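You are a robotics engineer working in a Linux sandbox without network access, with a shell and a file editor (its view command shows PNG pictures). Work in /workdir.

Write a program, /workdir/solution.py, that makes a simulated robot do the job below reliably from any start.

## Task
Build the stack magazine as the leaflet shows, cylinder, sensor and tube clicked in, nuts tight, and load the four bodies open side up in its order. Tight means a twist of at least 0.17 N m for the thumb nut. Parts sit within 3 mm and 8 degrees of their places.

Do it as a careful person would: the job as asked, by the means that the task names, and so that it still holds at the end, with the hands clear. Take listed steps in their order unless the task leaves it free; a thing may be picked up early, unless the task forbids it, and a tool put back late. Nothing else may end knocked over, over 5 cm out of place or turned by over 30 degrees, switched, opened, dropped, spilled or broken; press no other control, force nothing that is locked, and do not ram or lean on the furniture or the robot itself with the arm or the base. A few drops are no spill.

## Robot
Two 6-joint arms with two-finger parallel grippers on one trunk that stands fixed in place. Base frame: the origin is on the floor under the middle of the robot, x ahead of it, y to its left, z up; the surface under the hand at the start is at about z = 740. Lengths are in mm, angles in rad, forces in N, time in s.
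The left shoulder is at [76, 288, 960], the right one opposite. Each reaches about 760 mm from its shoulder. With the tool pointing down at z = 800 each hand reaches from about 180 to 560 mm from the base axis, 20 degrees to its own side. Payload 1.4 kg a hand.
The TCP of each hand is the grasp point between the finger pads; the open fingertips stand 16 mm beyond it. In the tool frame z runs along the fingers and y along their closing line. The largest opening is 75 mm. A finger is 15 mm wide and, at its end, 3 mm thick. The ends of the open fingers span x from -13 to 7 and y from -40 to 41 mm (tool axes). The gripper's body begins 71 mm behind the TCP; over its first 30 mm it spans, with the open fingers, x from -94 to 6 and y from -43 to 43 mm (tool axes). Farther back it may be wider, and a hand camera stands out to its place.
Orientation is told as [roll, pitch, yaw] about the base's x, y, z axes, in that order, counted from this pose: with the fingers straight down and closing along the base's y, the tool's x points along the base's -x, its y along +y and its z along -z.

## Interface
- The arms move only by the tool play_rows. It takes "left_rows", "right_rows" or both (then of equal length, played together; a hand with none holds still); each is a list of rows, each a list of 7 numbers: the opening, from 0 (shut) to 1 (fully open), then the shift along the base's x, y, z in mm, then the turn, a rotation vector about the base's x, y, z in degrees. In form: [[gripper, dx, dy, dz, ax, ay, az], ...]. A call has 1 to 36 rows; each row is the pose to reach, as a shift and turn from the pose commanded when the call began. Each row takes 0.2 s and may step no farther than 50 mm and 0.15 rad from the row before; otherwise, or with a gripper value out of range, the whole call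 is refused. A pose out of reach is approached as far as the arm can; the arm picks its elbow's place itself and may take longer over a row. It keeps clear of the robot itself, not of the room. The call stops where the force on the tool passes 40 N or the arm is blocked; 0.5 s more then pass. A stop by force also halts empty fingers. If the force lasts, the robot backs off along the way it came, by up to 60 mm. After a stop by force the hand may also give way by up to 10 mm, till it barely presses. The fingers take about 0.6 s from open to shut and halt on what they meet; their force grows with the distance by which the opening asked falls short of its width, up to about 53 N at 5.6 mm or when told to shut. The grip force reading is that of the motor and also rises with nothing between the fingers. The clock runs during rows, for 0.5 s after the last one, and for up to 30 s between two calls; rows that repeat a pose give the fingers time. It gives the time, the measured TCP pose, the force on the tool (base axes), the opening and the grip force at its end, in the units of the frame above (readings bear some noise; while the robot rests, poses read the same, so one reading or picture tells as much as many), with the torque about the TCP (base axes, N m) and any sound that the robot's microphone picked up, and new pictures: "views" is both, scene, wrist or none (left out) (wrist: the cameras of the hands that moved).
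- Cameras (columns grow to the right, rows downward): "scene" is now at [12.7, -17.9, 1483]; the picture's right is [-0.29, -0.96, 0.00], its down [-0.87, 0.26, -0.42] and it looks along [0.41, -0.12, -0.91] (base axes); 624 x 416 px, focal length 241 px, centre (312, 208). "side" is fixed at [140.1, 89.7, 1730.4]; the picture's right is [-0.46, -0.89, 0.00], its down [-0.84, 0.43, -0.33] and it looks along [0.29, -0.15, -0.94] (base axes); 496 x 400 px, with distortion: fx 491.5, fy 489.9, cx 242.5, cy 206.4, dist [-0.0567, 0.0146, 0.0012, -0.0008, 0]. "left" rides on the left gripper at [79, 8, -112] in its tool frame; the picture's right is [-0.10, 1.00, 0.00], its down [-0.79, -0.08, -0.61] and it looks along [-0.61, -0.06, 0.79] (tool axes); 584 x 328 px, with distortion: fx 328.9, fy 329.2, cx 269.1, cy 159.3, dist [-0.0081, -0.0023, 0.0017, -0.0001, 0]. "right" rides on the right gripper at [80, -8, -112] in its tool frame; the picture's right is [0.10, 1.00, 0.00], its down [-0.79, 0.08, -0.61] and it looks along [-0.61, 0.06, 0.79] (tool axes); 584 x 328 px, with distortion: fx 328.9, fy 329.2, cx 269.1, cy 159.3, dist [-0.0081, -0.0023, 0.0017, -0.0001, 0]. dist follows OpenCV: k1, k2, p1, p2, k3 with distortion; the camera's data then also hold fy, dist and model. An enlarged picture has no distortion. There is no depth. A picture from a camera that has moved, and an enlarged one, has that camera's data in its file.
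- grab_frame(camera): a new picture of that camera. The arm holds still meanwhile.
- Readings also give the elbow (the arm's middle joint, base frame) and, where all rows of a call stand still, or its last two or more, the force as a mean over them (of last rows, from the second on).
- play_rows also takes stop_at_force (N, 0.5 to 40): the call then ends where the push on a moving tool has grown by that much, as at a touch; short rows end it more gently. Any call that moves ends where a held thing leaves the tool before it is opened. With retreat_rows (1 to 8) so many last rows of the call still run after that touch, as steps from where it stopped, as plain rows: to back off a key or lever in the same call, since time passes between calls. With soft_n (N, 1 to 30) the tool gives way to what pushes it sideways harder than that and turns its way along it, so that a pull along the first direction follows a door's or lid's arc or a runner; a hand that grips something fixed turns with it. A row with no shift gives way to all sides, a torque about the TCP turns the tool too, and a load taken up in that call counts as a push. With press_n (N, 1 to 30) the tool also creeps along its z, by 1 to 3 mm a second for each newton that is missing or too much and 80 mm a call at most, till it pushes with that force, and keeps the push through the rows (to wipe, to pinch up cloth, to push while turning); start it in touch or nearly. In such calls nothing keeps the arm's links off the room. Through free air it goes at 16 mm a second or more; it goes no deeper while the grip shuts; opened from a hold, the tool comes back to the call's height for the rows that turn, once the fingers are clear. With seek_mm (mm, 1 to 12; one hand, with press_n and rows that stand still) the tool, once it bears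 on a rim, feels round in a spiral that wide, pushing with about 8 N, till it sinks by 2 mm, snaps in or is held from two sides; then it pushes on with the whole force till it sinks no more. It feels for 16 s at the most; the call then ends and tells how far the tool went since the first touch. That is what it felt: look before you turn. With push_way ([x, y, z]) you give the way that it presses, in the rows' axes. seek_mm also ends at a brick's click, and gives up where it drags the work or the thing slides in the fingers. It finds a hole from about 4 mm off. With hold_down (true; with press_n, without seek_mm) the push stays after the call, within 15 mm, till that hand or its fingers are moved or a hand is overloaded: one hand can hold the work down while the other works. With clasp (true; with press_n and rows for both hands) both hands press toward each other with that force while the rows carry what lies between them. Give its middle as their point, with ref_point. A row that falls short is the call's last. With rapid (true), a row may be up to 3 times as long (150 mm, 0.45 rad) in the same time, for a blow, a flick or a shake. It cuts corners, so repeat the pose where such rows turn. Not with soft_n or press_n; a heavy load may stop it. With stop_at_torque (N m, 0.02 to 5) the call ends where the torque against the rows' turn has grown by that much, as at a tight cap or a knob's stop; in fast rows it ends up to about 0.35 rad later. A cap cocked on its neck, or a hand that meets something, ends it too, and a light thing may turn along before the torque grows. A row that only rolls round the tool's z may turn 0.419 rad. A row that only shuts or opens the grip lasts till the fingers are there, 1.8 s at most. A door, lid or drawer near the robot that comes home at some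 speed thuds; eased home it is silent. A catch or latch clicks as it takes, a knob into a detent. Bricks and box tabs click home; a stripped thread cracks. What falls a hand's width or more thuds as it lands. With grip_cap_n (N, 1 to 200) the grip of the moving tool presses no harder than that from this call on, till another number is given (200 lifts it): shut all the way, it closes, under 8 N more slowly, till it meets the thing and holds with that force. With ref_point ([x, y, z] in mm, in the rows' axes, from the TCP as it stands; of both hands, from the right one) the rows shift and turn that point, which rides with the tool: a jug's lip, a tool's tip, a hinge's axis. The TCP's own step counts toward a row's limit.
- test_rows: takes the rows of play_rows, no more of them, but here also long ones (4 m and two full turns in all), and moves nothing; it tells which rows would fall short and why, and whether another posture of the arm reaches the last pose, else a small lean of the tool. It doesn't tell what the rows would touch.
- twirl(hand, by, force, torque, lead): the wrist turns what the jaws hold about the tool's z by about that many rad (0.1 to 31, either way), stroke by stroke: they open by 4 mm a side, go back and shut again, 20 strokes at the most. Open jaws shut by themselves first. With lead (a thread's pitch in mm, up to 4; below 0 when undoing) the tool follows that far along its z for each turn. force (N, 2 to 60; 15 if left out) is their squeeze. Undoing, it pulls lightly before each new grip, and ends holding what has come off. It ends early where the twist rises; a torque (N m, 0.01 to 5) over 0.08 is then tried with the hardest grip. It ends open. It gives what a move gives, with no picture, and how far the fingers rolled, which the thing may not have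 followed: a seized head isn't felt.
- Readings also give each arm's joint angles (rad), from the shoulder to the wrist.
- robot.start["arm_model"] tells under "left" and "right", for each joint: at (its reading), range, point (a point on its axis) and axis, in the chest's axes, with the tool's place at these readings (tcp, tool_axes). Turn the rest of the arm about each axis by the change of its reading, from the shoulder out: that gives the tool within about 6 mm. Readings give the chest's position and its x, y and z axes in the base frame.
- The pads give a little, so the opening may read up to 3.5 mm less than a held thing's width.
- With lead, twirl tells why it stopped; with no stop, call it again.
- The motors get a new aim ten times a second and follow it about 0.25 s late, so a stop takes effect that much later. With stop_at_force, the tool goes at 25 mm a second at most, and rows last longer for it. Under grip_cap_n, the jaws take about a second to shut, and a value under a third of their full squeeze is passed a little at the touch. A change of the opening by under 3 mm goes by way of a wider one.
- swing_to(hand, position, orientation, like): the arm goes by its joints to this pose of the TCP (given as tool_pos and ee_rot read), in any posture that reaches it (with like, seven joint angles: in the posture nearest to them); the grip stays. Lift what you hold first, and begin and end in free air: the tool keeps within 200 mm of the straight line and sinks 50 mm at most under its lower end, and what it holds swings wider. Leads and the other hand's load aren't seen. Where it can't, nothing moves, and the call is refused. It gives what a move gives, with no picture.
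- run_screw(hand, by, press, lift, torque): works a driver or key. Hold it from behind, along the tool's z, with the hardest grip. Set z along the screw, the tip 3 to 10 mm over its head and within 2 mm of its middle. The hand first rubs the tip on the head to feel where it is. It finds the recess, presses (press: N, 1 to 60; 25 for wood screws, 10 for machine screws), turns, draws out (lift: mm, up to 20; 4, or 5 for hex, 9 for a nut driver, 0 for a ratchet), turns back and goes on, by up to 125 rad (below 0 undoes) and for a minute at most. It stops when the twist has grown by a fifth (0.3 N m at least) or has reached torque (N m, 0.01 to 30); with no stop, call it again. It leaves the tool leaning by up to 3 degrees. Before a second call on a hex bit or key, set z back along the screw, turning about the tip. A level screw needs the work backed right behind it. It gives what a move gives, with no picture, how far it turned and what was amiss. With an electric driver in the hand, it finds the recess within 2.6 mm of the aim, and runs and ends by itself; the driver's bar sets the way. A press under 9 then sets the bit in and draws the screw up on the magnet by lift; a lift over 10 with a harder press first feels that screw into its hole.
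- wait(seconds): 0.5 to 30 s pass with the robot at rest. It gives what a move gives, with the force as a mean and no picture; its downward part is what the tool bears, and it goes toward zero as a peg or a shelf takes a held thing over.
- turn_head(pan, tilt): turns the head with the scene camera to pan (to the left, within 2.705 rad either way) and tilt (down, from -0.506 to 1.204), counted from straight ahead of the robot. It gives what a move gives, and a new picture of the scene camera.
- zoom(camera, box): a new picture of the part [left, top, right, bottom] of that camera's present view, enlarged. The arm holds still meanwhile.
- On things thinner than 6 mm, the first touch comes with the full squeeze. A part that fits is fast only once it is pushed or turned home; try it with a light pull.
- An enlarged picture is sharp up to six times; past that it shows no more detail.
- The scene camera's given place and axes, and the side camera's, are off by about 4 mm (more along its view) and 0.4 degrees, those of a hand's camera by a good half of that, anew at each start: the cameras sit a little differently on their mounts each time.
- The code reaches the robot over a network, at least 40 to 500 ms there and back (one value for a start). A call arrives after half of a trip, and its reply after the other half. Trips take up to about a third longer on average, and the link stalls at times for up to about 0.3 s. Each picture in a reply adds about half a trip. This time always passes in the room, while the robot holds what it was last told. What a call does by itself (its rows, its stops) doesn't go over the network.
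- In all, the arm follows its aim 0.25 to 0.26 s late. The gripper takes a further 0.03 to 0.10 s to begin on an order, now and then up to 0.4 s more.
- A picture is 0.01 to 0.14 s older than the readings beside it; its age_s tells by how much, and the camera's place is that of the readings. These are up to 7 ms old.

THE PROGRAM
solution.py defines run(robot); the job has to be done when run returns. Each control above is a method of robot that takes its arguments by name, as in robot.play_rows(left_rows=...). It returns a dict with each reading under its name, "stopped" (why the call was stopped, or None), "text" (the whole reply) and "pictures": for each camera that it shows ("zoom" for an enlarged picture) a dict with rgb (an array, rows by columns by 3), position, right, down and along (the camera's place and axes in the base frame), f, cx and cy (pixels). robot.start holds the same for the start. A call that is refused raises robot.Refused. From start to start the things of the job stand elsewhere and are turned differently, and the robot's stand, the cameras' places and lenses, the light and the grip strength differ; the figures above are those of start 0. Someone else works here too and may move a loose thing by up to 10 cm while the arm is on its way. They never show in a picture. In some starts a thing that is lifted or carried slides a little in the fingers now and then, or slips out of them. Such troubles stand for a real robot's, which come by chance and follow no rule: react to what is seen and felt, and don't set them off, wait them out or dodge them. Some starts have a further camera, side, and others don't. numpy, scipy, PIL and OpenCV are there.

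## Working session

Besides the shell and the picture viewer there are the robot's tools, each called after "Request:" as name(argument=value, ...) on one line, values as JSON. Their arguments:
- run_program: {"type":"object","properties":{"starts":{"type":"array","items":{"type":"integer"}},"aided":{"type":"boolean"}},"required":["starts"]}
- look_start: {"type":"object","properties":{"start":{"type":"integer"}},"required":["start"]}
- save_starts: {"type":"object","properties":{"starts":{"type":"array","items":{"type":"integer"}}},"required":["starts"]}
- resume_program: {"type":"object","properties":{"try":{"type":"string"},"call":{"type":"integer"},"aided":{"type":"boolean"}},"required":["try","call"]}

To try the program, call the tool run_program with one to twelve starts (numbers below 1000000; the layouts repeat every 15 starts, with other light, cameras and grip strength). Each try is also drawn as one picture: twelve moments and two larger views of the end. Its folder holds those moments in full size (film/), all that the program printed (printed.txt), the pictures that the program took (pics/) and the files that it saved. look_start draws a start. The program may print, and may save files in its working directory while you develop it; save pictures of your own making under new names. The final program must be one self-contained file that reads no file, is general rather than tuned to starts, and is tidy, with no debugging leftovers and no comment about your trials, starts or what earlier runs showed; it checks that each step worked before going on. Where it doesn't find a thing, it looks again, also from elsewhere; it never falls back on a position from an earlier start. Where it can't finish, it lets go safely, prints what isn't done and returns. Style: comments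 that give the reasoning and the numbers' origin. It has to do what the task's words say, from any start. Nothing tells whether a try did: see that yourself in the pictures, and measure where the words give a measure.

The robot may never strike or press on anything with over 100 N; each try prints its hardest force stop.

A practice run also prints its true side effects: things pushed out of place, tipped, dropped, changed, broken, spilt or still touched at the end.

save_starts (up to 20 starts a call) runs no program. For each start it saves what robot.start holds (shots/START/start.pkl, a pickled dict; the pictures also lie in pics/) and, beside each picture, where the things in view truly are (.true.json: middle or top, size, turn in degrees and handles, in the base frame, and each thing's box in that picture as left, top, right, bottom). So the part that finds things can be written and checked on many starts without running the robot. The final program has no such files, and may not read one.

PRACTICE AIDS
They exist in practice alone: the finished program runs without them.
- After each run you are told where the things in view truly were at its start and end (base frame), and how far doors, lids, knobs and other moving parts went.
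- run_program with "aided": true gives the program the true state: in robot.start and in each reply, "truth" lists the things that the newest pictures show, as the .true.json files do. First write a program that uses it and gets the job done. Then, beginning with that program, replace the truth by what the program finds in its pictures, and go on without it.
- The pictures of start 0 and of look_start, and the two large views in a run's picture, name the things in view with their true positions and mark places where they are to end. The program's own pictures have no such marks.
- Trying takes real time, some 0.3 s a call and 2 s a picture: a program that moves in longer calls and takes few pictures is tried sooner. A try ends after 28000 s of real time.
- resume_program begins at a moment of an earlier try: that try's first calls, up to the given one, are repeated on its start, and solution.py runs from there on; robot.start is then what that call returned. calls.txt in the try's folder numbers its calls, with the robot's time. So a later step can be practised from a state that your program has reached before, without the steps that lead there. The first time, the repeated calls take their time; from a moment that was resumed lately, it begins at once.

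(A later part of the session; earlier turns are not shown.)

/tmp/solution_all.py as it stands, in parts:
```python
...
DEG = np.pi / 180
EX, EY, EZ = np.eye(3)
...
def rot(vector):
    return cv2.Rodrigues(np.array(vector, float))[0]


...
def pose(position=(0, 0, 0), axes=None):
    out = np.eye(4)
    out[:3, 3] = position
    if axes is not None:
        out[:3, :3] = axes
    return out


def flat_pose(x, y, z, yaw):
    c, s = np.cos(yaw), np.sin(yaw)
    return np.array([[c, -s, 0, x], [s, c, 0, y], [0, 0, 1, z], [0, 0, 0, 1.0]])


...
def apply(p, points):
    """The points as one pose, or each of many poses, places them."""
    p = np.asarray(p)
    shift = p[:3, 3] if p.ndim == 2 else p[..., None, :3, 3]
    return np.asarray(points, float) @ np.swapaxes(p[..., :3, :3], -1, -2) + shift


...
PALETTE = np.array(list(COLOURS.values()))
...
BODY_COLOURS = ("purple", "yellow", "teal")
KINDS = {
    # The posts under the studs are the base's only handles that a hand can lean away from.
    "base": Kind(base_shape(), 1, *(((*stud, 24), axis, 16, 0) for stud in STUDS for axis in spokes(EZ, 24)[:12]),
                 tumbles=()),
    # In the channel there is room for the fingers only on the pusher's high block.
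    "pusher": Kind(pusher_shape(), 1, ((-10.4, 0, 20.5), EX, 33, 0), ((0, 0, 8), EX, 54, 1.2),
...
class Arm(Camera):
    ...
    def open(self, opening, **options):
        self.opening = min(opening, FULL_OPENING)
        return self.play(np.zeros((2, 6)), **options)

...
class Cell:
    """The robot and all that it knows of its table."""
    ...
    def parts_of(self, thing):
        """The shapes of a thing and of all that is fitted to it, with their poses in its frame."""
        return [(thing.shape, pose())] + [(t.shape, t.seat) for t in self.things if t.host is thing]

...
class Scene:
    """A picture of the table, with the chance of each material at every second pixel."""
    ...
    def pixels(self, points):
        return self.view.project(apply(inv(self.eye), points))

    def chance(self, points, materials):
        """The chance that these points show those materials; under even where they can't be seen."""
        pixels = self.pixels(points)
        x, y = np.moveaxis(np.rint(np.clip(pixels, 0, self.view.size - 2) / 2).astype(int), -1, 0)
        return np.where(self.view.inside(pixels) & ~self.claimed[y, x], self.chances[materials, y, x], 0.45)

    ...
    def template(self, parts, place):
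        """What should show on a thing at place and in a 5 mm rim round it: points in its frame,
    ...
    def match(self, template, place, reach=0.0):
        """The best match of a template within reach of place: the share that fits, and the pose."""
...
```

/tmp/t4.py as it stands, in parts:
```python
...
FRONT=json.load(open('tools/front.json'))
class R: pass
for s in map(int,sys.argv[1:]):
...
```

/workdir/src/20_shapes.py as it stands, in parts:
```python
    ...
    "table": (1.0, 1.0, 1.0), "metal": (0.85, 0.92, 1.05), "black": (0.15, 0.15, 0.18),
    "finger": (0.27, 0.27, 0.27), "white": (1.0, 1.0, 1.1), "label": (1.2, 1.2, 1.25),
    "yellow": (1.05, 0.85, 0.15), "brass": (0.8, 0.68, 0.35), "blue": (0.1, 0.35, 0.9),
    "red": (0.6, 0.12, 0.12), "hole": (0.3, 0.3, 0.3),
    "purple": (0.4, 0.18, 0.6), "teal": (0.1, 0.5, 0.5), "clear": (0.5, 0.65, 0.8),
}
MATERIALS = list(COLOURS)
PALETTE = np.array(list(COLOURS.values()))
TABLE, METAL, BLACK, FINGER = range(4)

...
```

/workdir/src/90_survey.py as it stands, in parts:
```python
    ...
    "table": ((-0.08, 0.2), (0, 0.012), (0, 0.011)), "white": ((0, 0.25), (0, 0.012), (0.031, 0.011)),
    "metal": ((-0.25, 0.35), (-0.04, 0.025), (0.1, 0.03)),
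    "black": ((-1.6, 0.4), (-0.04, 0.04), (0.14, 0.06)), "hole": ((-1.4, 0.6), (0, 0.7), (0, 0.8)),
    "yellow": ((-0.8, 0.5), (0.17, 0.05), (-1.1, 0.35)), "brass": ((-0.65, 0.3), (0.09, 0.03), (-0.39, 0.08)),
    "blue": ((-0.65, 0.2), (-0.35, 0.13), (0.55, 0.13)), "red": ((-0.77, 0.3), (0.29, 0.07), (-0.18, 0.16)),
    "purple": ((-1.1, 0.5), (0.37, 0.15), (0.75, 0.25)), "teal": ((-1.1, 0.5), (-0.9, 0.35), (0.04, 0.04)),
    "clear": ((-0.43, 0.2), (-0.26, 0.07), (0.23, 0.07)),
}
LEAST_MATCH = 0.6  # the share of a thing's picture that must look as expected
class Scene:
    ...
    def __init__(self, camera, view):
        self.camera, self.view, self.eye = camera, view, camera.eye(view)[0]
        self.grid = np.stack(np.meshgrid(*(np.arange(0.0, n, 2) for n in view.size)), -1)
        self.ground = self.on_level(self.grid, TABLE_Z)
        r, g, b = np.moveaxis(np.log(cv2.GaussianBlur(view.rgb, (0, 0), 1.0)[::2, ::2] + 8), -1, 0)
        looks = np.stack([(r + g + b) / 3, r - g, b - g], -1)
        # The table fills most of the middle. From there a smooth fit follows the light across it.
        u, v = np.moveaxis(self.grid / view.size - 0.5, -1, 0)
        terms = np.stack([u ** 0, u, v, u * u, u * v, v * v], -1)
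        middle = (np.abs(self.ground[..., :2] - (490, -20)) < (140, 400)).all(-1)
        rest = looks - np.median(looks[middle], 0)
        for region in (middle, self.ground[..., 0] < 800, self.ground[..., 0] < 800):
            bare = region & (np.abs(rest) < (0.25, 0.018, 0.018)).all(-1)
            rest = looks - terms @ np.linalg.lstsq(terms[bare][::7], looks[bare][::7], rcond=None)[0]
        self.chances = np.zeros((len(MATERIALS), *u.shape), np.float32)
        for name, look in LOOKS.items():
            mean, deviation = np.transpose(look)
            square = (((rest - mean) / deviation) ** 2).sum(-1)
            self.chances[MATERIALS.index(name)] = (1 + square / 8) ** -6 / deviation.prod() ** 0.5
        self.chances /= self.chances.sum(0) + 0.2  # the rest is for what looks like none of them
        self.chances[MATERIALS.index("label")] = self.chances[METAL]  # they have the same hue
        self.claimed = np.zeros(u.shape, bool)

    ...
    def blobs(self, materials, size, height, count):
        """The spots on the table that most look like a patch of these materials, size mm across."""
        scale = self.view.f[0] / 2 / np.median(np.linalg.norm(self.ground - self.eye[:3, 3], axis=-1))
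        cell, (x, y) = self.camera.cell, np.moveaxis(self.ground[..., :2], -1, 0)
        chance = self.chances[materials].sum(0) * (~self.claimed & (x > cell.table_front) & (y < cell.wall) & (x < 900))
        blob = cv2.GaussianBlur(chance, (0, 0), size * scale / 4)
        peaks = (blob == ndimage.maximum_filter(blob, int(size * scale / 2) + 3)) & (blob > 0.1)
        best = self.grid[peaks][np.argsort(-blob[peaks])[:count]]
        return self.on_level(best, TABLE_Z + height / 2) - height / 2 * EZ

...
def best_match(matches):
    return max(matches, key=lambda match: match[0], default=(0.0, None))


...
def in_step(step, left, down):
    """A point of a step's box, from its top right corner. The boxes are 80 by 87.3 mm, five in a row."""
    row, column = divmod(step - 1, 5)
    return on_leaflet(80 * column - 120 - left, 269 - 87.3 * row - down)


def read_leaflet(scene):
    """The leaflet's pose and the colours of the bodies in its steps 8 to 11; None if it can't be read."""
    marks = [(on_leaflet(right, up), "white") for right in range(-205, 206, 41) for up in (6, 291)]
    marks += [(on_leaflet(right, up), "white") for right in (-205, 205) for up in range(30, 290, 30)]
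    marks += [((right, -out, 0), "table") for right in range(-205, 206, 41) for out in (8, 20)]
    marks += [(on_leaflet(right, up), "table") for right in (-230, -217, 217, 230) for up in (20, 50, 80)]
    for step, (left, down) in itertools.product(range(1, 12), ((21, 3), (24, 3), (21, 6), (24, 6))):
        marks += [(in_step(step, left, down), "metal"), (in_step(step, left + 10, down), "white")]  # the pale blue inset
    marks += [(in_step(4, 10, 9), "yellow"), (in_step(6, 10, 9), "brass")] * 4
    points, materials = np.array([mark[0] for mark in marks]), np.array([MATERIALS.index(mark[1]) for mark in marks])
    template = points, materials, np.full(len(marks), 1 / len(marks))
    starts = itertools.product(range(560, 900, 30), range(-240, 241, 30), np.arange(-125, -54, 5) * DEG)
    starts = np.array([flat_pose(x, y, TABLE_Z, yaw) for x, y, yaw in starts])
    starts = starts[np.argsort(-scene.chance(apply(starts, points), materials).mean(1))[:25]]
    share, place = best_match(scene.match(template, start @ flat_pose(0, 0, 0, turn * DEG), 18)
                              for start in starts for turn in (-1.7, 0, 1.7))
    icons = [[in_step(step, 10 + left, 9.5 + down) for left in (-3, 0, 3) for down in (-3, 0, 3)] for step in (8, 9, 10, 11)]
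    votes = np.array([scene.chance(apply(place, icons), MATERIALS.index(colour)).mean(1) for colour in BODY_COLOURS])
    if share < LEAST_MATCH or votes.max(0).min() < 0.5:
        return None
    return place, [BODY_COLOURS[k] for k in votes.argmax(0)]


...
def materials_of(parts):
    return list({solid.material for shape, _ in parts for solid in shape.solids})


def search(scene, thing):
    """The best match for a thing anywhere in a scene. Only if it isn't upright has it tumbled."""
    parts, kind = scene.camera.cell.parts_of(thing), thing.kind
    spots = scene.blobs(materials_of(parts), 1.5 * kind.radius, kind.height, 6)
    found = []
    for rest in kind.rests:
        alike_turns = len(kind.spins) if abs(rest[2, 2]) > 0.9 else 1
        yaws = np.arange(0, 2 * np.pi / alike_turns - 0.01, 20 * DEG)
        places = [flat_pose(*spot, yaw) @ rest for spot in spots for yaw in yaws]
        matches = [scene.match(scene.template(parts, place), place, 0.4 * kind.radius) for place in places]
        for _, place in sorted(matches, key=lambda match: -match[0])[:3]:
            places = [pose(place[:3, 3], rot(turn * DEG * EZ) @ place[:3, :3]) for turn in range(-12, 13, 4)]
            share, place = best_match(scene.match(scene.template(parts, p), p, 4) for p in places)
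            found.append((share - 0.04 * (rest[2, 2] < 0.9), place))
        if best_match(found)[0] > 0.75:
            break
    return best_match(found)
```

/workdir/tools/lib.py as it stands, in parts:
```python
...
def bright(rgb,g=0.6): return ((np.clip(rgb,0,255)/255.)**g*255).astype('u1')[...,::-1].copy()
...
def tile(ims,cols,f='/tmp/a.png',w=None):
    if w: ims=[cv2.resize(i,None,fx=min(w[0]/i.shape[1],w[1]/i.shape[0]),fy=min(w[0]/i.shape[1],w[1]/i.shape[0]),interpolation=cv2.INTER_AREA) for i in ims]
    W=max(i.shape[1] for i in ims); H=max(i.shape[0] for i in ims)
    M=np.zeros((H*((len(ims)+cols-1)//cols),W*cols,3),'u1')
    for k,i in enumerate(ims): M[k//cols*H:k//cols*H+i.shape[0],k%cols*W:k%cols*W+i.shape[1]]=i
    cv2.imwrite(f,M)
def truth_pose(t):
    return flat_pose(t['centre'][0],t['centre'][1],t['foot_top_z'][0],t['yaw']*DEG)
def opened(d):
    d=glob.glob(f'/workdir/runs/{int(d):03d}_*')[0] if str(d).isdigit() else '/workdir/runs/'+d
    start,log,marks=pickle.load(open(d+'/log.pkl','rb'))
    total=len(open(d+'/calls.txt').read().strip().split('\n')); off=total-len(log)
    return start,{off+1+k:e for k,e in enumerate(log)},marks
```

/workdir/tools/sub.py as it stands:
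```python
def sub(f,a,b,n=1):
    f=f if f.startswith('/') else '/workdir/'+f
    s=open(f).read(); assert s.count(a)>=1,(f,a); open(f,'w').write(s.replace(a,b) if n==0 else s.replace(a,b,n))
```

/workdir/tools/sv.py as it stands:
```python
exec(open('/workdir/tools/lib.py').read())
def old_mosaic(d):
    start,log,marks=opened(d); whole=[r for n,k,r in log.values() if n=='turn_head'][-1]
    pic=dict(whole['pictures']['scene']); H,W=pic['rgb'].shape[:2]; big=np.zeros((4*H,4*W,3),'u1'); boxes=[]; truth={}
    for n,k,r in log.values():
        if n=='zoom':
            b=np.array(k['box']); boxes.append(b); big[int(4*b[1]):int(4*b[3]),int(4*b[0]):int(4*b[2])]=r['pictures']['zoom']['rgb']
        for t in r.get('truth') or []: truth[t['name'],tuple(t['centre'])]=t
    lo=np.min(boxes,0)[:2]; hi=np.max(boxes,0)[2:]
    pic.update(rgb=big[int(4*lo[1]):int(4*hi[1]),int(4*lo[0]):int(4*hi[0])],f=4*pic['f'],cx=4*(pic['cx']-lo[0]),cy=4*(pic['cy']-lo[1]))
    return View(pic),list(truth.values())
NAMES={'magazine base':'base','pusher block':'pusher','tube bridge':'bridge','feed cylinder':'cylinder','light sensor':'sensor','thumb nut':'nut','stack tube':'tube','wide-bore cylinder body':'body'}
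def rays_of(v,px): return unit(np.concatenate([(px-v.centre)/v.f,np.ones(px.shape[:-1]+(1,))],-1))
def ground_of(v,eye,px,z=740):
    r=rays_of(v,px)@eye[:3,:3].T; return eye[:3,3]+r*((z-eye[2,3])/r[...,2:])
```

```bash
cd /workdir; export OMP_NUM_THREADS=1; python3 - <<'E'
exec(open('/workdir/tools/sub.py').read())
f='src/90_survey.py'
sub(f,'''"clear": ((-0.43, 0.2), (-0.26, 0.07), (0.23, 0.07)),''','''"clear": ((-0.45, 0.2), (-0.27, 0.08), (0.26, 0.09)),''')
sub(f,'''        self.chances[MATERIALS.index("label")] = self.chances[METAL]  # they have the same hue
''','''        self.chances[LABEL] = self.chances[METAL]  # they have the same hue
        self.chances[HOLE] = np.maximum(self.chances[HOLE], np.clip(-2 * (rest[..., 0] + 0.95), 0, 1))  # of any hue
''')
sub('src/20_shapes.py','''    "finger": (0.27, 0.27, 0.27), "white": (1.0, 1.0, 1.1), "label": (1.2, 1.2, 1.25),
    "yellow": (1.05, 0.85, 0.15), "brass": (0.8, 0.68, 0.35), "blue": (0.1, 0.35, 0.9),
    "red": (0.6, 0.12, 0.12), "hole": (0.3, 0.3, 0.3),
''','''    "finger": (0.27, 0.27, 0.27), "label": (1.2, 1.2, 1.25), "hole": (0.3, 0.3, 0.3),
    "white": (1.0, 1.0, 1.1), "yellow": (1.05, 0.85, 0.15), "brass": (0.8, 0.68, 0.35),
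    "blue": (0.1, 0.35, 0.9), "red": (0.6, 0.12, 0.12),
''')
sub('src/20_shapes.py','TABLE, METAL, BLACK, FINGER = range(4)','TABLE, METAL, BLACK, FINGER, LABEL, HOLE = range(6)')
sub(f,'''        chance = self.chances[materials].sum(0) * (~self.claimed & (x > cell.table_front) & (y < cell.wall) & (x < 900))
        blob = cv2.GaussianBlur(chance, (0, 0), size * scale / 4)
        peaks = (blob == ndimage.maximum_filter(blob, int(size * scale / 2) + 3)) & (blob > 0.1)
''','''        free = ~self.claimed & (x > cell.table_front) & (x < 900) & (y > -600) & (y < cell.wall)
        blob = cv2.GaussianBlur(self.chances[materials].sum(0) * free, (0, 0), size * scale / 4)
        blob *= cv2.blur(np.maximum(self.chances[TABLE], self.claimed), (int(2 * size * scale),) * 2)  # not on the robot
        peaks = (blob == ndimage.maximum_filter(blob, int(size * scale / 2) + 3)) & (blob > 0.05)
''')
sub(f,"if best_match(found)[0] > 0.75:","if best_match(found)[0] > LEAST_MATCH + 0.05:")
sub(f,'''    if share < LEAST_MATCH or''','''    if DEBUG: print(share,votes)
    if share < LEAST_MATCH or''')
E
sed -i 's/^class R: pass/class R: pass\nDEBUG=0/' /tmp/t4.py
(python3 /tmp/t4.py 15 16 17 18 > /tmp/o1 2>&1 &  sed 's/DEBUG=0/DEBUG=1/' /tmp/t4.py > /tmp/t4b.py; python3 /tmp/t4b.py 19 20 21 22 > /tmp/o2 2>&1; wait); cat /tmp/o1 /tmp/o2
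```

```text
15 table 288 494 [242.0, 500.0] leaflet (array([750.3 ,  37.63]), -95.0, ['purple', 'yellow', 'teal', 'purple']) 0.4 0.2
    base 0.85 2mm 2d 1.0s | bridge 0.84 4mm 0d 0.5s | cylind 0.70 3mm -1d 1.0s | pusher 0.82 4mm -0d 0.9s | tube 0.71 13mm 0d 0.2s | purple 0.63 3mm -0d 1.5s | yellow 0.51 5mm 0d TUMB 0.5s | teal b 0.77 1mm 0d 0.2s | purple 0.62 2mm -0d 1.3s | sensor 0.51 447mm 161d 5.5s | nut 0.83 1mm -0d 0.3s | nut 0.82 1mm -0d 0.3s
16 table 278 494 [240.0, 508.0] leaflet (array([738.01,  94.8 ]), -96.7, ['purple', 'yellow', 'teal', 'purple']) 0.4 0.3
    base 0.85 3mm -1d 1.3s | bridge 0.79 3mm 1d 0.8s | cylind 0.72 2mm -2d 1.2s | pusher 0.80 3mm 2d 1.1s | tube 0.70 15mm 0d 0.3s | purple 0.66 6mm -0d 0.2s | yellow 0.65 6mm -0d 0.2s | teal b 0.75 9mm 0d 0.2s | purple 0.64 10mm 0d 0.8s | sensor 0.60 3mm 19d 4.6s | nut 0.83 2mm 0d 0.2s | nut 0.81 4mm -0d 0.2s
17 table 244 444 [242.0, 444.0] leaflet (array([747.14,  47.48]), -71.7, ['purple', 'yellow', 'teal', 'purple']) 0.3 0.2
    base 0.84 5mm -2d 1.2s | bridge 0.83 4mm 0d 0.6s | cylind 0.73 3mm 2d 1.0s | pusher 0.82 3mm 1d 1.0s | tube 0.67 24mm -0d 0.2s | purple 0.63 6mm 0d 1.4s | yellow 0.64 283mm 0d TUMB 1.0s | teal b 0.75 4mm 0d 0.2s | purple 0.60 3mm -0d 1.1s | sensor 0.55 559mm -12d TUMB 4.6s | nut 0.81 3mm 0d 0.2s | nut 0.80 6mm -0d 0.2s
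18 table 294 498 [290.0, 444.0] leaflet (array([798.97,  -3.7 ]), -95.0, ['purple', 'yellow', 'teal', 'purple']) 0.3 0.2
    base 0.82 4mm 1d 1.0s | bridge 0.81 4mm 2d 0.6s | cylind 0.66 5mm 4d 1.1s | pusher 0.80 5mm -3d 1.0s | tube 0.70 18mm 0d 0.2s | purple 0.68 3mm 0d 0.2s | yellow 0.70 3mm -0d 0.2s | teal b 0.77 3mm 0d 0.2s | purple 0.66 2mm 0d 0.2s | sensor 0.62 16mm 169d TUMB 4.8s | nut 0.84 4mm -0d 0.2s | nut 0.83 4mm -0d 0.2s
0.898882418031152 [[0.38 0.   0.   0.8 ]
 [0.   0.2  0.   0.  ]
 [0.   0.   0.07 0.  ]]
19 table 336 496 [340.0, 494.0] leaflet None 0.4 0.3
0.9179814328165615 [[0.55 0.   0.   0.77]
 [0.   0.51 0.   0.  ]
 [0.   0.   0.51 0.  ]]
20 table 312 440 [238.0, 434.0] leaflet (array([747.29, -10.18]), -91.7, ['purple', 'yellow', 'teal', 'purple']) 0.3 0.2
    base 0.86 6mm 0d 1.5s | bridge 0.65 524mm 11d 0.6s | cylind 0.72 7mm 1d 1.1s | pusher 0.80 6mm 1d 0.9s | tube 0.68 9mm -0d 0.2s | purple 0.69 7mm 0d 0.3s | yellow 0.45 1mm -0d 0.5s | teal b 0.79 6mm -0d 0.3s | purple 0.68 7mm 0d 0.2s | sensor 0.47 276mm 64d 5.0s | nut 0.84 6mm -0d 0.3s | nut 0.82 6mm 0d 0.2s
0.9379613858811996 [[0.58 0.   0.   0.71]
 [0.   0.61 0.   0.  ]
 [0.   0.   0.7  0.  ]]
21 table 338 452 [345, 446.0] leaflet (array([847.66, 100.52]), -81.7, ['purple', 'yellow', 'teal', 'purple']) 0.3 0.3
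    base 0.82 6mm 1d 0.9s | bridge 0.81 8mm -2d 0.6s | cylind 0.68 9mm 0d 1.0s | pusher 0.81 7mm -1d 1.0s | tube 0.66 23mm 0d TUMB 0.6s | purple 0.68 8mm -0d 0.3s | yellow 0.71 12mm 0d 0.3s | teal b 0.78 9mm 0d 0.3s | purple 0.67 7mm -0d 0.2s | sensor 0.63 4mm -4d 4.9s | nut 0.81 9mm -0d 0.2s | nut 0.80 8mm -0d 0.2s
0.9238883087322926 [[0.61 0.   0.   0.81]
 [0.   0.63 0.   0.  ]
 [0.   0.   0.69 0.  ]]
22 table 244 440 [240, 436.0] leaflet (array([714.62,  11.15]), -91.7, ['purple', 'yellow', 'teal', 'purple']) 0.3 0.2
    base 0.88 7mm -0d 1.4s | bridge 0.74 6mm 1d 0.5s | cylind 0.71 6mm 0d 1.0s | pusher 0.80 5mm 2d 1.0s | tube 0.69 8mm -0d 0.2s | purple 0.67 9mm -0d 0.2s | yellow 0.68 8mm 0d 0.2s | teal b 0.77 8mm -0d 0.2s | purple 0.66 11mm 0d 0.2s | sensor 0.63 4mm 1d 4.7s | nut 0.81 10mm -0d 0.2s | nut 0.81 7mm -0d 0.2s
```

```bash
cd /workdir; export OMP_NUM_THREADS=1; cat > /tmp/t6.py <<'E'
exec(open('/workdir/tools/sv.py').read())
class R: pass
ims=[]
for s in map(int,sys.argv[1:]):
    v,tr=old_mosaic(f'015_start{s}'); r=R(); r.start=opened(f'015_start{s}')[0]; cell=Cell(r)
    sc=Scene(cell.head,v); out=[]
    P=PALETTE.copy(); P[0]=(.5,.7,.3); P[MATERIALS.index('white')]=(1,1,1); P[METAL]=(.6,.6,.9); P[LABEL]=0; P[HOLE]=0
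    cl=np.clip(np.einsum('myx,mc->yxc',sc.chances,P)*255,0,255).astype('u1')[...,::-1]
    for t in tr:
        n=NAMES[t['name']]
        if n in('base','bridge','nut','pusher'): continue
        best=None
        for nn in ([c+' body' for c in BODY_COLOURS] if n=='body' else [n]):
            T=sc.template([(KINDS[nn].shape,pose())],truth_pose(t)); sh,p=sc.match(T,truth_pose(t),10)
            if not best or sh>best[0]: best=sh,p,T,nn
        sh,p,(pts,m,w),nn=best; c=sc.chance(apply(p,pts),m)
        out.append(f'{nn[:6]} {sh:.2f} ('+' '.join(f'{MATERIALS[k][:3]} {c[m==k].mean():.2f}' for k in set(m))+')')
        q=sc.pixels(apply(p,pts)).mean(0).astype(int)
        if n!='body' or nn[0]=='p':
            a=cv2.getRectSubPix(bright(v.rgb,0.8),(150,150),tuple(map(float,q))); b=cv2.resize(cv2.getRectSubPix(np.ascontiguousarray(cl),(75,75),tuple(map(float,q/2))),(150,150),interpolation=0)
            ims.append(np.vstack([a,b]))
    print(s,' | '.join(out))
tile(ims,10)
E
python3 /tmp/t6.py 16 17 18 19 21 22
```

```text
16 purple 0.63 (tab 0.52 pur 0.64 hol 0.74) | yellow 0.65 (tab 0.48 hol 0.77 yel 0.68) | teal b 0.75 (tab 0.68 tea 0.78 hol 0.76) | purple 0.65 (tab 0.59 pur 0.62 hol 0.75) | cylind 0.73 (tab 0.79 met 0.73 hol 0.15 bra 0.75 blu 0.52) | sensor 0.58 (tab 0.67 met 0.05 yel 0.65) | tube 0.81 (tab 0.68 cle 0.86)
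17 purple 0.62 (tab 0.44 pur 0.63 hol 0.78) | yellow 0.60 (tab 0.43 hol 0.71 yel 0.64) | teal b 0.74 (tab 0.54 tea 0.81 hol 0.83) | purple 0.59 (tab 0.49 pur 0.59 hol 0.68) | cylind 0.70 (tab 0.65 blu 0.73 met 0.73 bra 0.68) | sensor 0.58 (tab 0.62 met 0.00 yel 0.70) | tube 0.80 (tab 0.70 cle 0.85)
18 purple 0.68 (tab 0.53 pur 0.66 hol 0.86) | yellow 0.67 (tab 0.59 hol 0.64 yel 0.74) | teal b 0.76 (tab 0.67 tea 0.82 hol 0.76) | purple 0.67 (tab 0.56 pur 0.68 hol 0.77) | cylind 0.66 (tab 0.70 met 0.65 hol 0.05 bra 0.71 blu 0.65) | sensor 0.58 (tab 0.57 met 0.01 red 0.03 yel 0.83) | tube 0.80 (tab 0.63 cle 0.87)
19 purple 0.65 (tab 0.51 pur 0.69 hol 0.72) | yellow 0.61 (tab 0.43 hol 0.60 yel 0.77) | teal b 0.74 (tab 0.64 tea 0.83 hol 0.73) | purple 0.66 (tab 0.50 pur 0.70 hol 0.75) | cylind 0.70 (tab 0.70 met 0.75 hol 0.18 bra 0.70 blu 0.49) | sensor 0.65 (tab 0.67 met 0.00 yel 0.79) | tube 0.74 (tab 0.51 cle 0.84)
21 purple 0.66 (tab 0.52 pur 0.69 hol 0.77) | yellow 0.70 (tab 0.67 hol 0.63 yel 0.76) | teal b 0.78 (tab 0.72 tea 0.83 hol 0.78) | purple 0.68 (tab 0.57 pur 0.71 hol 0.74) | cylind 0.67 (tab 0.67 met 0.72 hol 0.06 bra 0.76 blu 0.45) | sensor 0.63 (tab 0.63 met 0.00 red 0.71 yel 0.78) | tube 0.77 (tab 0.63 cle 0.82)
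22 purple 0.66 (tab 0.45 pur 0.74 hol 0.76) | yellow 0.65 (tab 0.59 hol 0.61 yel 0.71) | teal b 0.75 (tab 0.59 tea 0.85 hol 0.79) | purple 0.65 (tab 0.35 pur 0.77 hol 0.79) | cylind 0.70 (tab 0.63 met 0.75 hol 0.08 bra 0.83 blu 0.73) | sensor 0.62 (tab 0.62 met 0.07 red 0.70 yel 0.75) | tube 0.70 (tab 0.43 cle 0.83)
```

View /tmp/a.png

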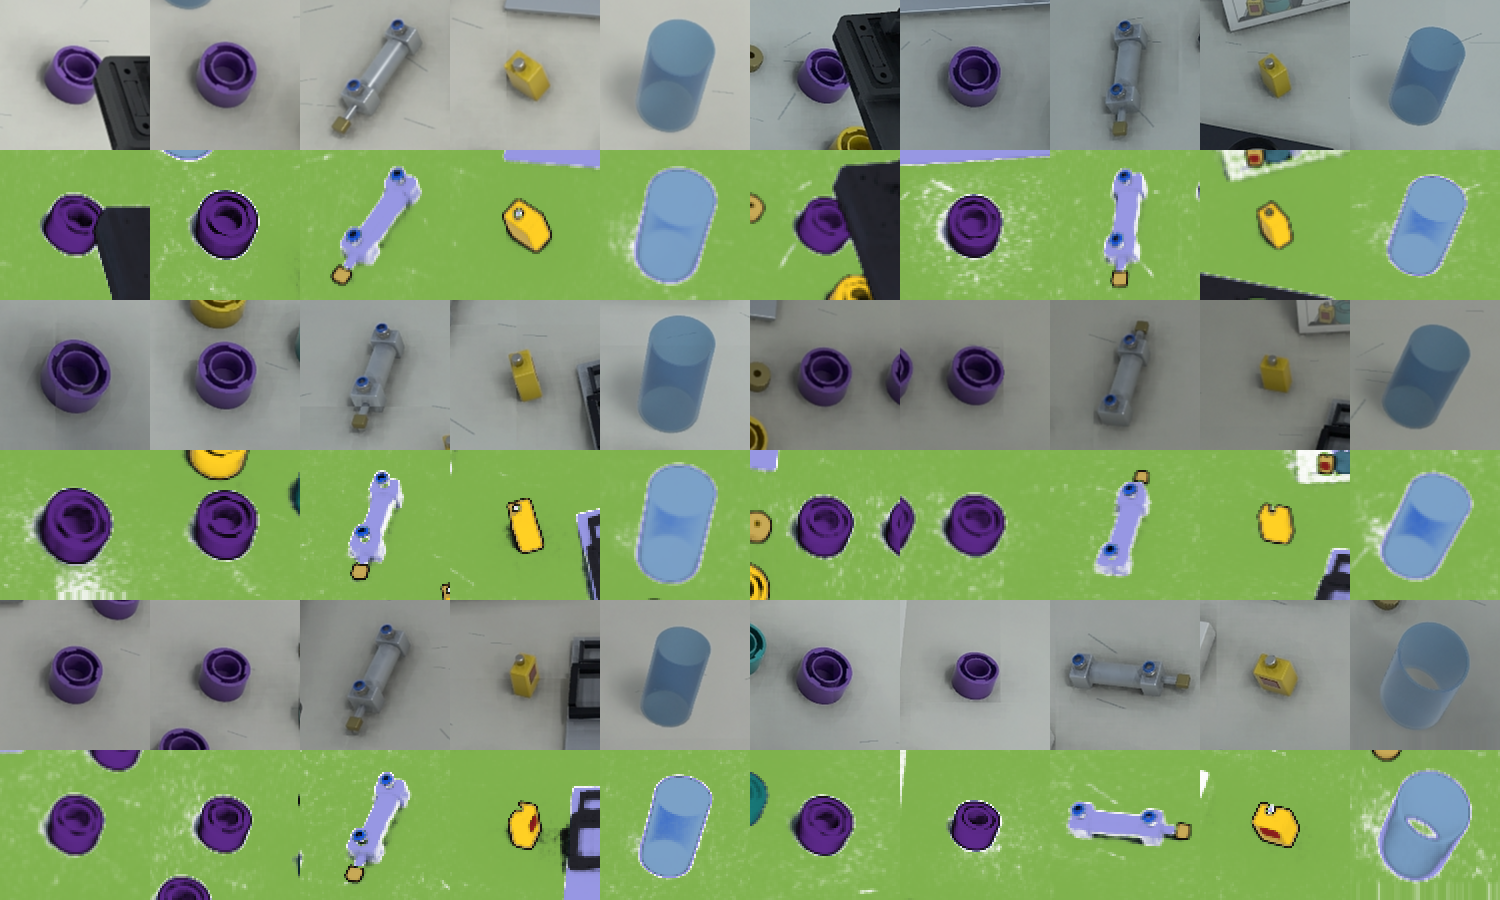

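```bash
cd /workdir; export OMP_NUM_THREADS=1; python3 - <<'E'
exec(open('/workdir/tools/sub.py').read())
f='src/90_survey.py'
sub(f,'''    "metal": ((-0.25, 0.35), (-0.04, 0.025), (0.1, 0.03)),
    "black": ((-1.6, 0.4), (-0.04, 0.04), (0.14, 0.06)), "hole": ((-1.4, 0.6), (0, 0.7), (0, 0.8)),
''','''    "metal": ((-0.25, 0.35), (-0.04, 0.025), (0.1, 0.03)), "black": ((-1.6, 0.4), (-0.04, 0.04), (0.14, 0.06)),
''')
sub(f,'''        self.chances[HOLE] = np.maximum(self.chances[HOLE], np.clip(-2 * (rest[..., 0] + 0.95), 0, 1))  # of any hue
''','''        self.chances[HOLE] = np.clip(-0.5 - rest[..., 0], 0, 1)  # dark, of any hue
        # Pixels on an edge are mixed, so each counts half as the best of its neighbours.
        self.chances = (self.chances + ndimage.maximum_filter(self.chances, (1, 3, 3))) / 2
''')
sub(f,'''    if DEBUG: print(share,votes)
''','')
sub(f,'''    icons = [[in_step(step, 10 + left, 9.5 + down) for left in (-3, 0, 3) for down in (-3, 0, 3)] for step in (8, 9, 10, 11)]
''','''    share, place = best_match(scene.match(template, place @ flat_pose(0, 0, 0, turn * DEG), 6) for turn in np.arange(-4, 4.1, 0.5))
    # A body fills about half of these 18 mm squares.
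    icons = [[in_step(step, left, down) for left in range(1, 20, 2) for down in range(0, 19, 2)] for step in (8, 9, 10, 11)]
''')
sub(f,"votes.max(0).min() < 0.5","votes.max(0).min() < 0.2")
s=open(f).read(); s=s[:s.index('def search(scene, thing):')]+'''def search(scene, thing):
    """The best match for a thing anywhere in a scene. Only if it isn't upright has it tumbled."""
    parts, kind = scene.camera.cell.parts_of(thing), thing.kind
    size = max(1.5 * kind.radius, kind.height)
    spots = scene.blobs(materials_of(parts), size, kind.height, 6)
    found = []
    for rest in kind.rests:
        alike_turns = len(kind.spins) if abs(rest[2, 2]) > 0.9 else 1
        yaws = np.arange(0, 2 * np.pi / alike_turns - 0.01, 20 * DEG)
        places = [flat_pose(*spot, yaw) @ rest for spot in spots for yaw in yaws]
        matches = [scene.match(scene.template(parts, place), place, 0.3 * size) for place in places]
        for _, place in sorted(matches, key=lambda match: -match[0])[:3]:
            places = [pose(place[:3, 3], rot(turn * DEG * EZ) @ place[:3, :3]) for turn in range(-12, 13, 4)]
            share, place = best_match(scene.match(scene.template(parts, p), p, 4) for p in places)
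            found.append((share - 0.04 * (rest[2, 2] < 0.9), place))
        if best_match(found)[0] > LEAST_MATCH + 0.05:
            break
    return best_match(found)
'''
open(f,'w').write(s)
E
(python3 /tmp/t4.py 15 16 17 18 > /tmp/o1 2>&1 &  python3 /tmp/t4.py 19 20 21 22 > /tmp/o2 2>&1; wait); cat /tmp/o1 /tmp/o2
```

```text
15 table 288 494 [242.0, 500.0] leaflet (array([749.74,  38.08]), -94.2, ['purple', 'yellow', 'teal', 'purple']) 0.5 0.3
    base 0.91 2mm 2d 1.5s | bridge 0.94 4mm 0d 0.6s | cylind 0.80 3mm -1d 1.0s | pusher 0.86 5mm -0d 0.9s | tube 0.89 1mm -0d 0.1s | purple 0.82 2mm 0d 0.3s | yellow 0.55 6mm -0d TUMB 1.3s | teal b 0.89 1mm -0d 0.2s | purple 0.78 2mm 0d 0.2s | sensor 0.42 550mm 41d 5.1s | nut 0.93 1mm -0d 0.2s | nut 0.71 2mm -0d 0.2s
16 table 278 496 [240.0, 508.0] leaflet (array([735.44,  95.14]), -97.3, ['purple', 'yellow', 'teal', 'purple']) 0.4 0.3
    base 0.92 3mm -1d 1.5s | bridge 0.90 3mm 1d 0.6s | cylind 0.84 2mm 2d 1.0s | pusher 0.84 5mm 2d 1.0s | tube 0.89 5mm 0d 0.1s | purple 0.84 6mm -0d 0.3s | yellow 0.81 7mm -0d 0.3s | teal b 0.87 9mm 0d 0.2s | purple 0.80 9mm 0d 0.2s | sensor 0.72 2mm -1d 1.0s | nut 0.92 2mm 0d 0.2s | nut 0.91 5mm 0d 0.2s
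17 table 244 444 [242.0, 444.0] leaflet (array([749.42,  45.1 ]), -71.8, ['purple', 'yellow', 'teal', 'purple']) 0.4 0.3
    base 0.91 6mm 2d 1.5s | bridge 0.94 4mm -0d 0.6s | cylind 0.84 3mm 2d 1.0s | pusher 0.86 3mm 1d 1.0s | tube 0.88 7mm 0d 0.1s | purple 0.78 4mm 0d 0.2s | yellow 0.74 8mm 0d 0.3s | teal b 0.88 4mm 0d 0.2s | purple 0.78 7mm 0d 0.2s | sensor 0.71 4mm 0d 1.0s | nut 0.91 3mm -0d 0.2s | nut 0.91 7mm -0d 0.2s
18 table 294 498 [290.0, 444.0] leaflet (array([799.92,  -3.59]), -96.0, ['purple', 'yellow', 'teal', 'purple']) 0.3 0.3
    base 0.89 4mm 1d 1.7s | bridge 0.93 4mm 2d 0.6s | cylind 0.79 4mm 0d 1.1s | pusher 0.85 5mm -3d 1.0s | tube 0.89 2mm -0d 0.1s | purple 0.85 3mm 0d 0.3s | yellow 0.85 3mm -0d 0.3s | teal b 0.90 4mm 0d 0.2s | purple 0.84 3mm -0d 0.2s | sensor 0.72 4mm 169d 1.1s | nut 0.93 4mm 0d 0.3s | nut 0.92 4mm 0d 0.3s
19 table 334 498 [340.0, 494.0] leaflet (array([853.06, -65.47]), -85.7, ['purple', 'yellow', 'teal', 'purple']) 0.5 0.3
    base 0.88 4mm -1d 1.1s | bridge 0.92 3mm 2d 0.6s | cylind 0.80 4mm 2d 1.0s | pusher 0.87 3mm -5d 1.0s | tube 0.85 2mm 0d 0.1s | purple 0.83 2mm 0d 0.3s | yellow 0.80 3mm -0d 0.3s | teal b 0.89 1mm -0d 0.2s | purple 0.83 3mm -0d 0.2s | sensor 0.77 3mm -1d 1.0s | nut 0.91 5mm -0d 0.2s | nut 0.91 3mm 0d 0.2s
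20 table 312 440 [238.0, 434.0] leaflet (array([746.44, -10.28]), -90.7, ['purple', 'yellow', 'teal', 'purple']) 0.4 0.3
    base 0.92 7mm -0d 1.6s | bridge 0.74 532mm 23d 0.6s | cylind 0.83 7mm 1d 1.1s | pusher 0.84 6mm 1d 1.0s | tube 0.79 6mm 0d 0.1s | purple 0.85 7mm -0d 0.3s | yellow 0.53 5mm 0d 1.0s | teal b 0.89 6mm 0d 0.2s | purple 0.84 7mm -0d 0.2s | sensor 0.49 250mm 108d 4.8s | nut 0.93 6mm -0d 0.3s | nut 0.92 6mm -0d 0.2s
21 table 336 452 [345, 446.0] leaflet (array([847.76,  99.35]), -81.2, ['purple', 'yellow', 'teal', 'purple']) 0.4 0.3
    base 0.88 6mm 1d 0.9s | bridge 0.93 8mm -2d 0.5s | cylind 0.82 8mm 0d 1.0s | pusher 0.86 7mm 3d 1.0s | tube 0.85 7mm -0d 0.1s | purple 0.84 8mm -0d 0.3s | yellow 0.86 11mm 0d 0.3s | teal b 0.91 9mm 0d 0.2s | purple 0.84 8mm -0d 0.2s | sensor 0.75 5mm -0d 1.0s | nut 0.92 9mm -0d 0.2s | nut 0.91 8mm 0d 0.2s
22 table 244 440 [240, 436.0] leaflet (array([714.18,  11.15]), -91.7, ['purple', 'yellow', 'teal', 'purple']) 0.4 0.3
    base 0.93 7mm -0d 1.5s | bridge 0.84 5mm 1d 0.5s | cylind 0.83 6mm 0d 1.2s | pusher 0.85 6mm 6d 1.1s | tube 0.82 7mm -0d 0.1s | purple 0.84 8mm -0d 0.3s | yellow 0.85 8mm -0d 0.3s | teal b 0.89 8mm 0d 0.3s | purple 0.83 11mm 0d 0.3s | sensor 0.75 4mm 1d 1.0s | nut 0.92 10mm -0d 0.3s | nut 0.91 7mm -0d 0.3s
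```

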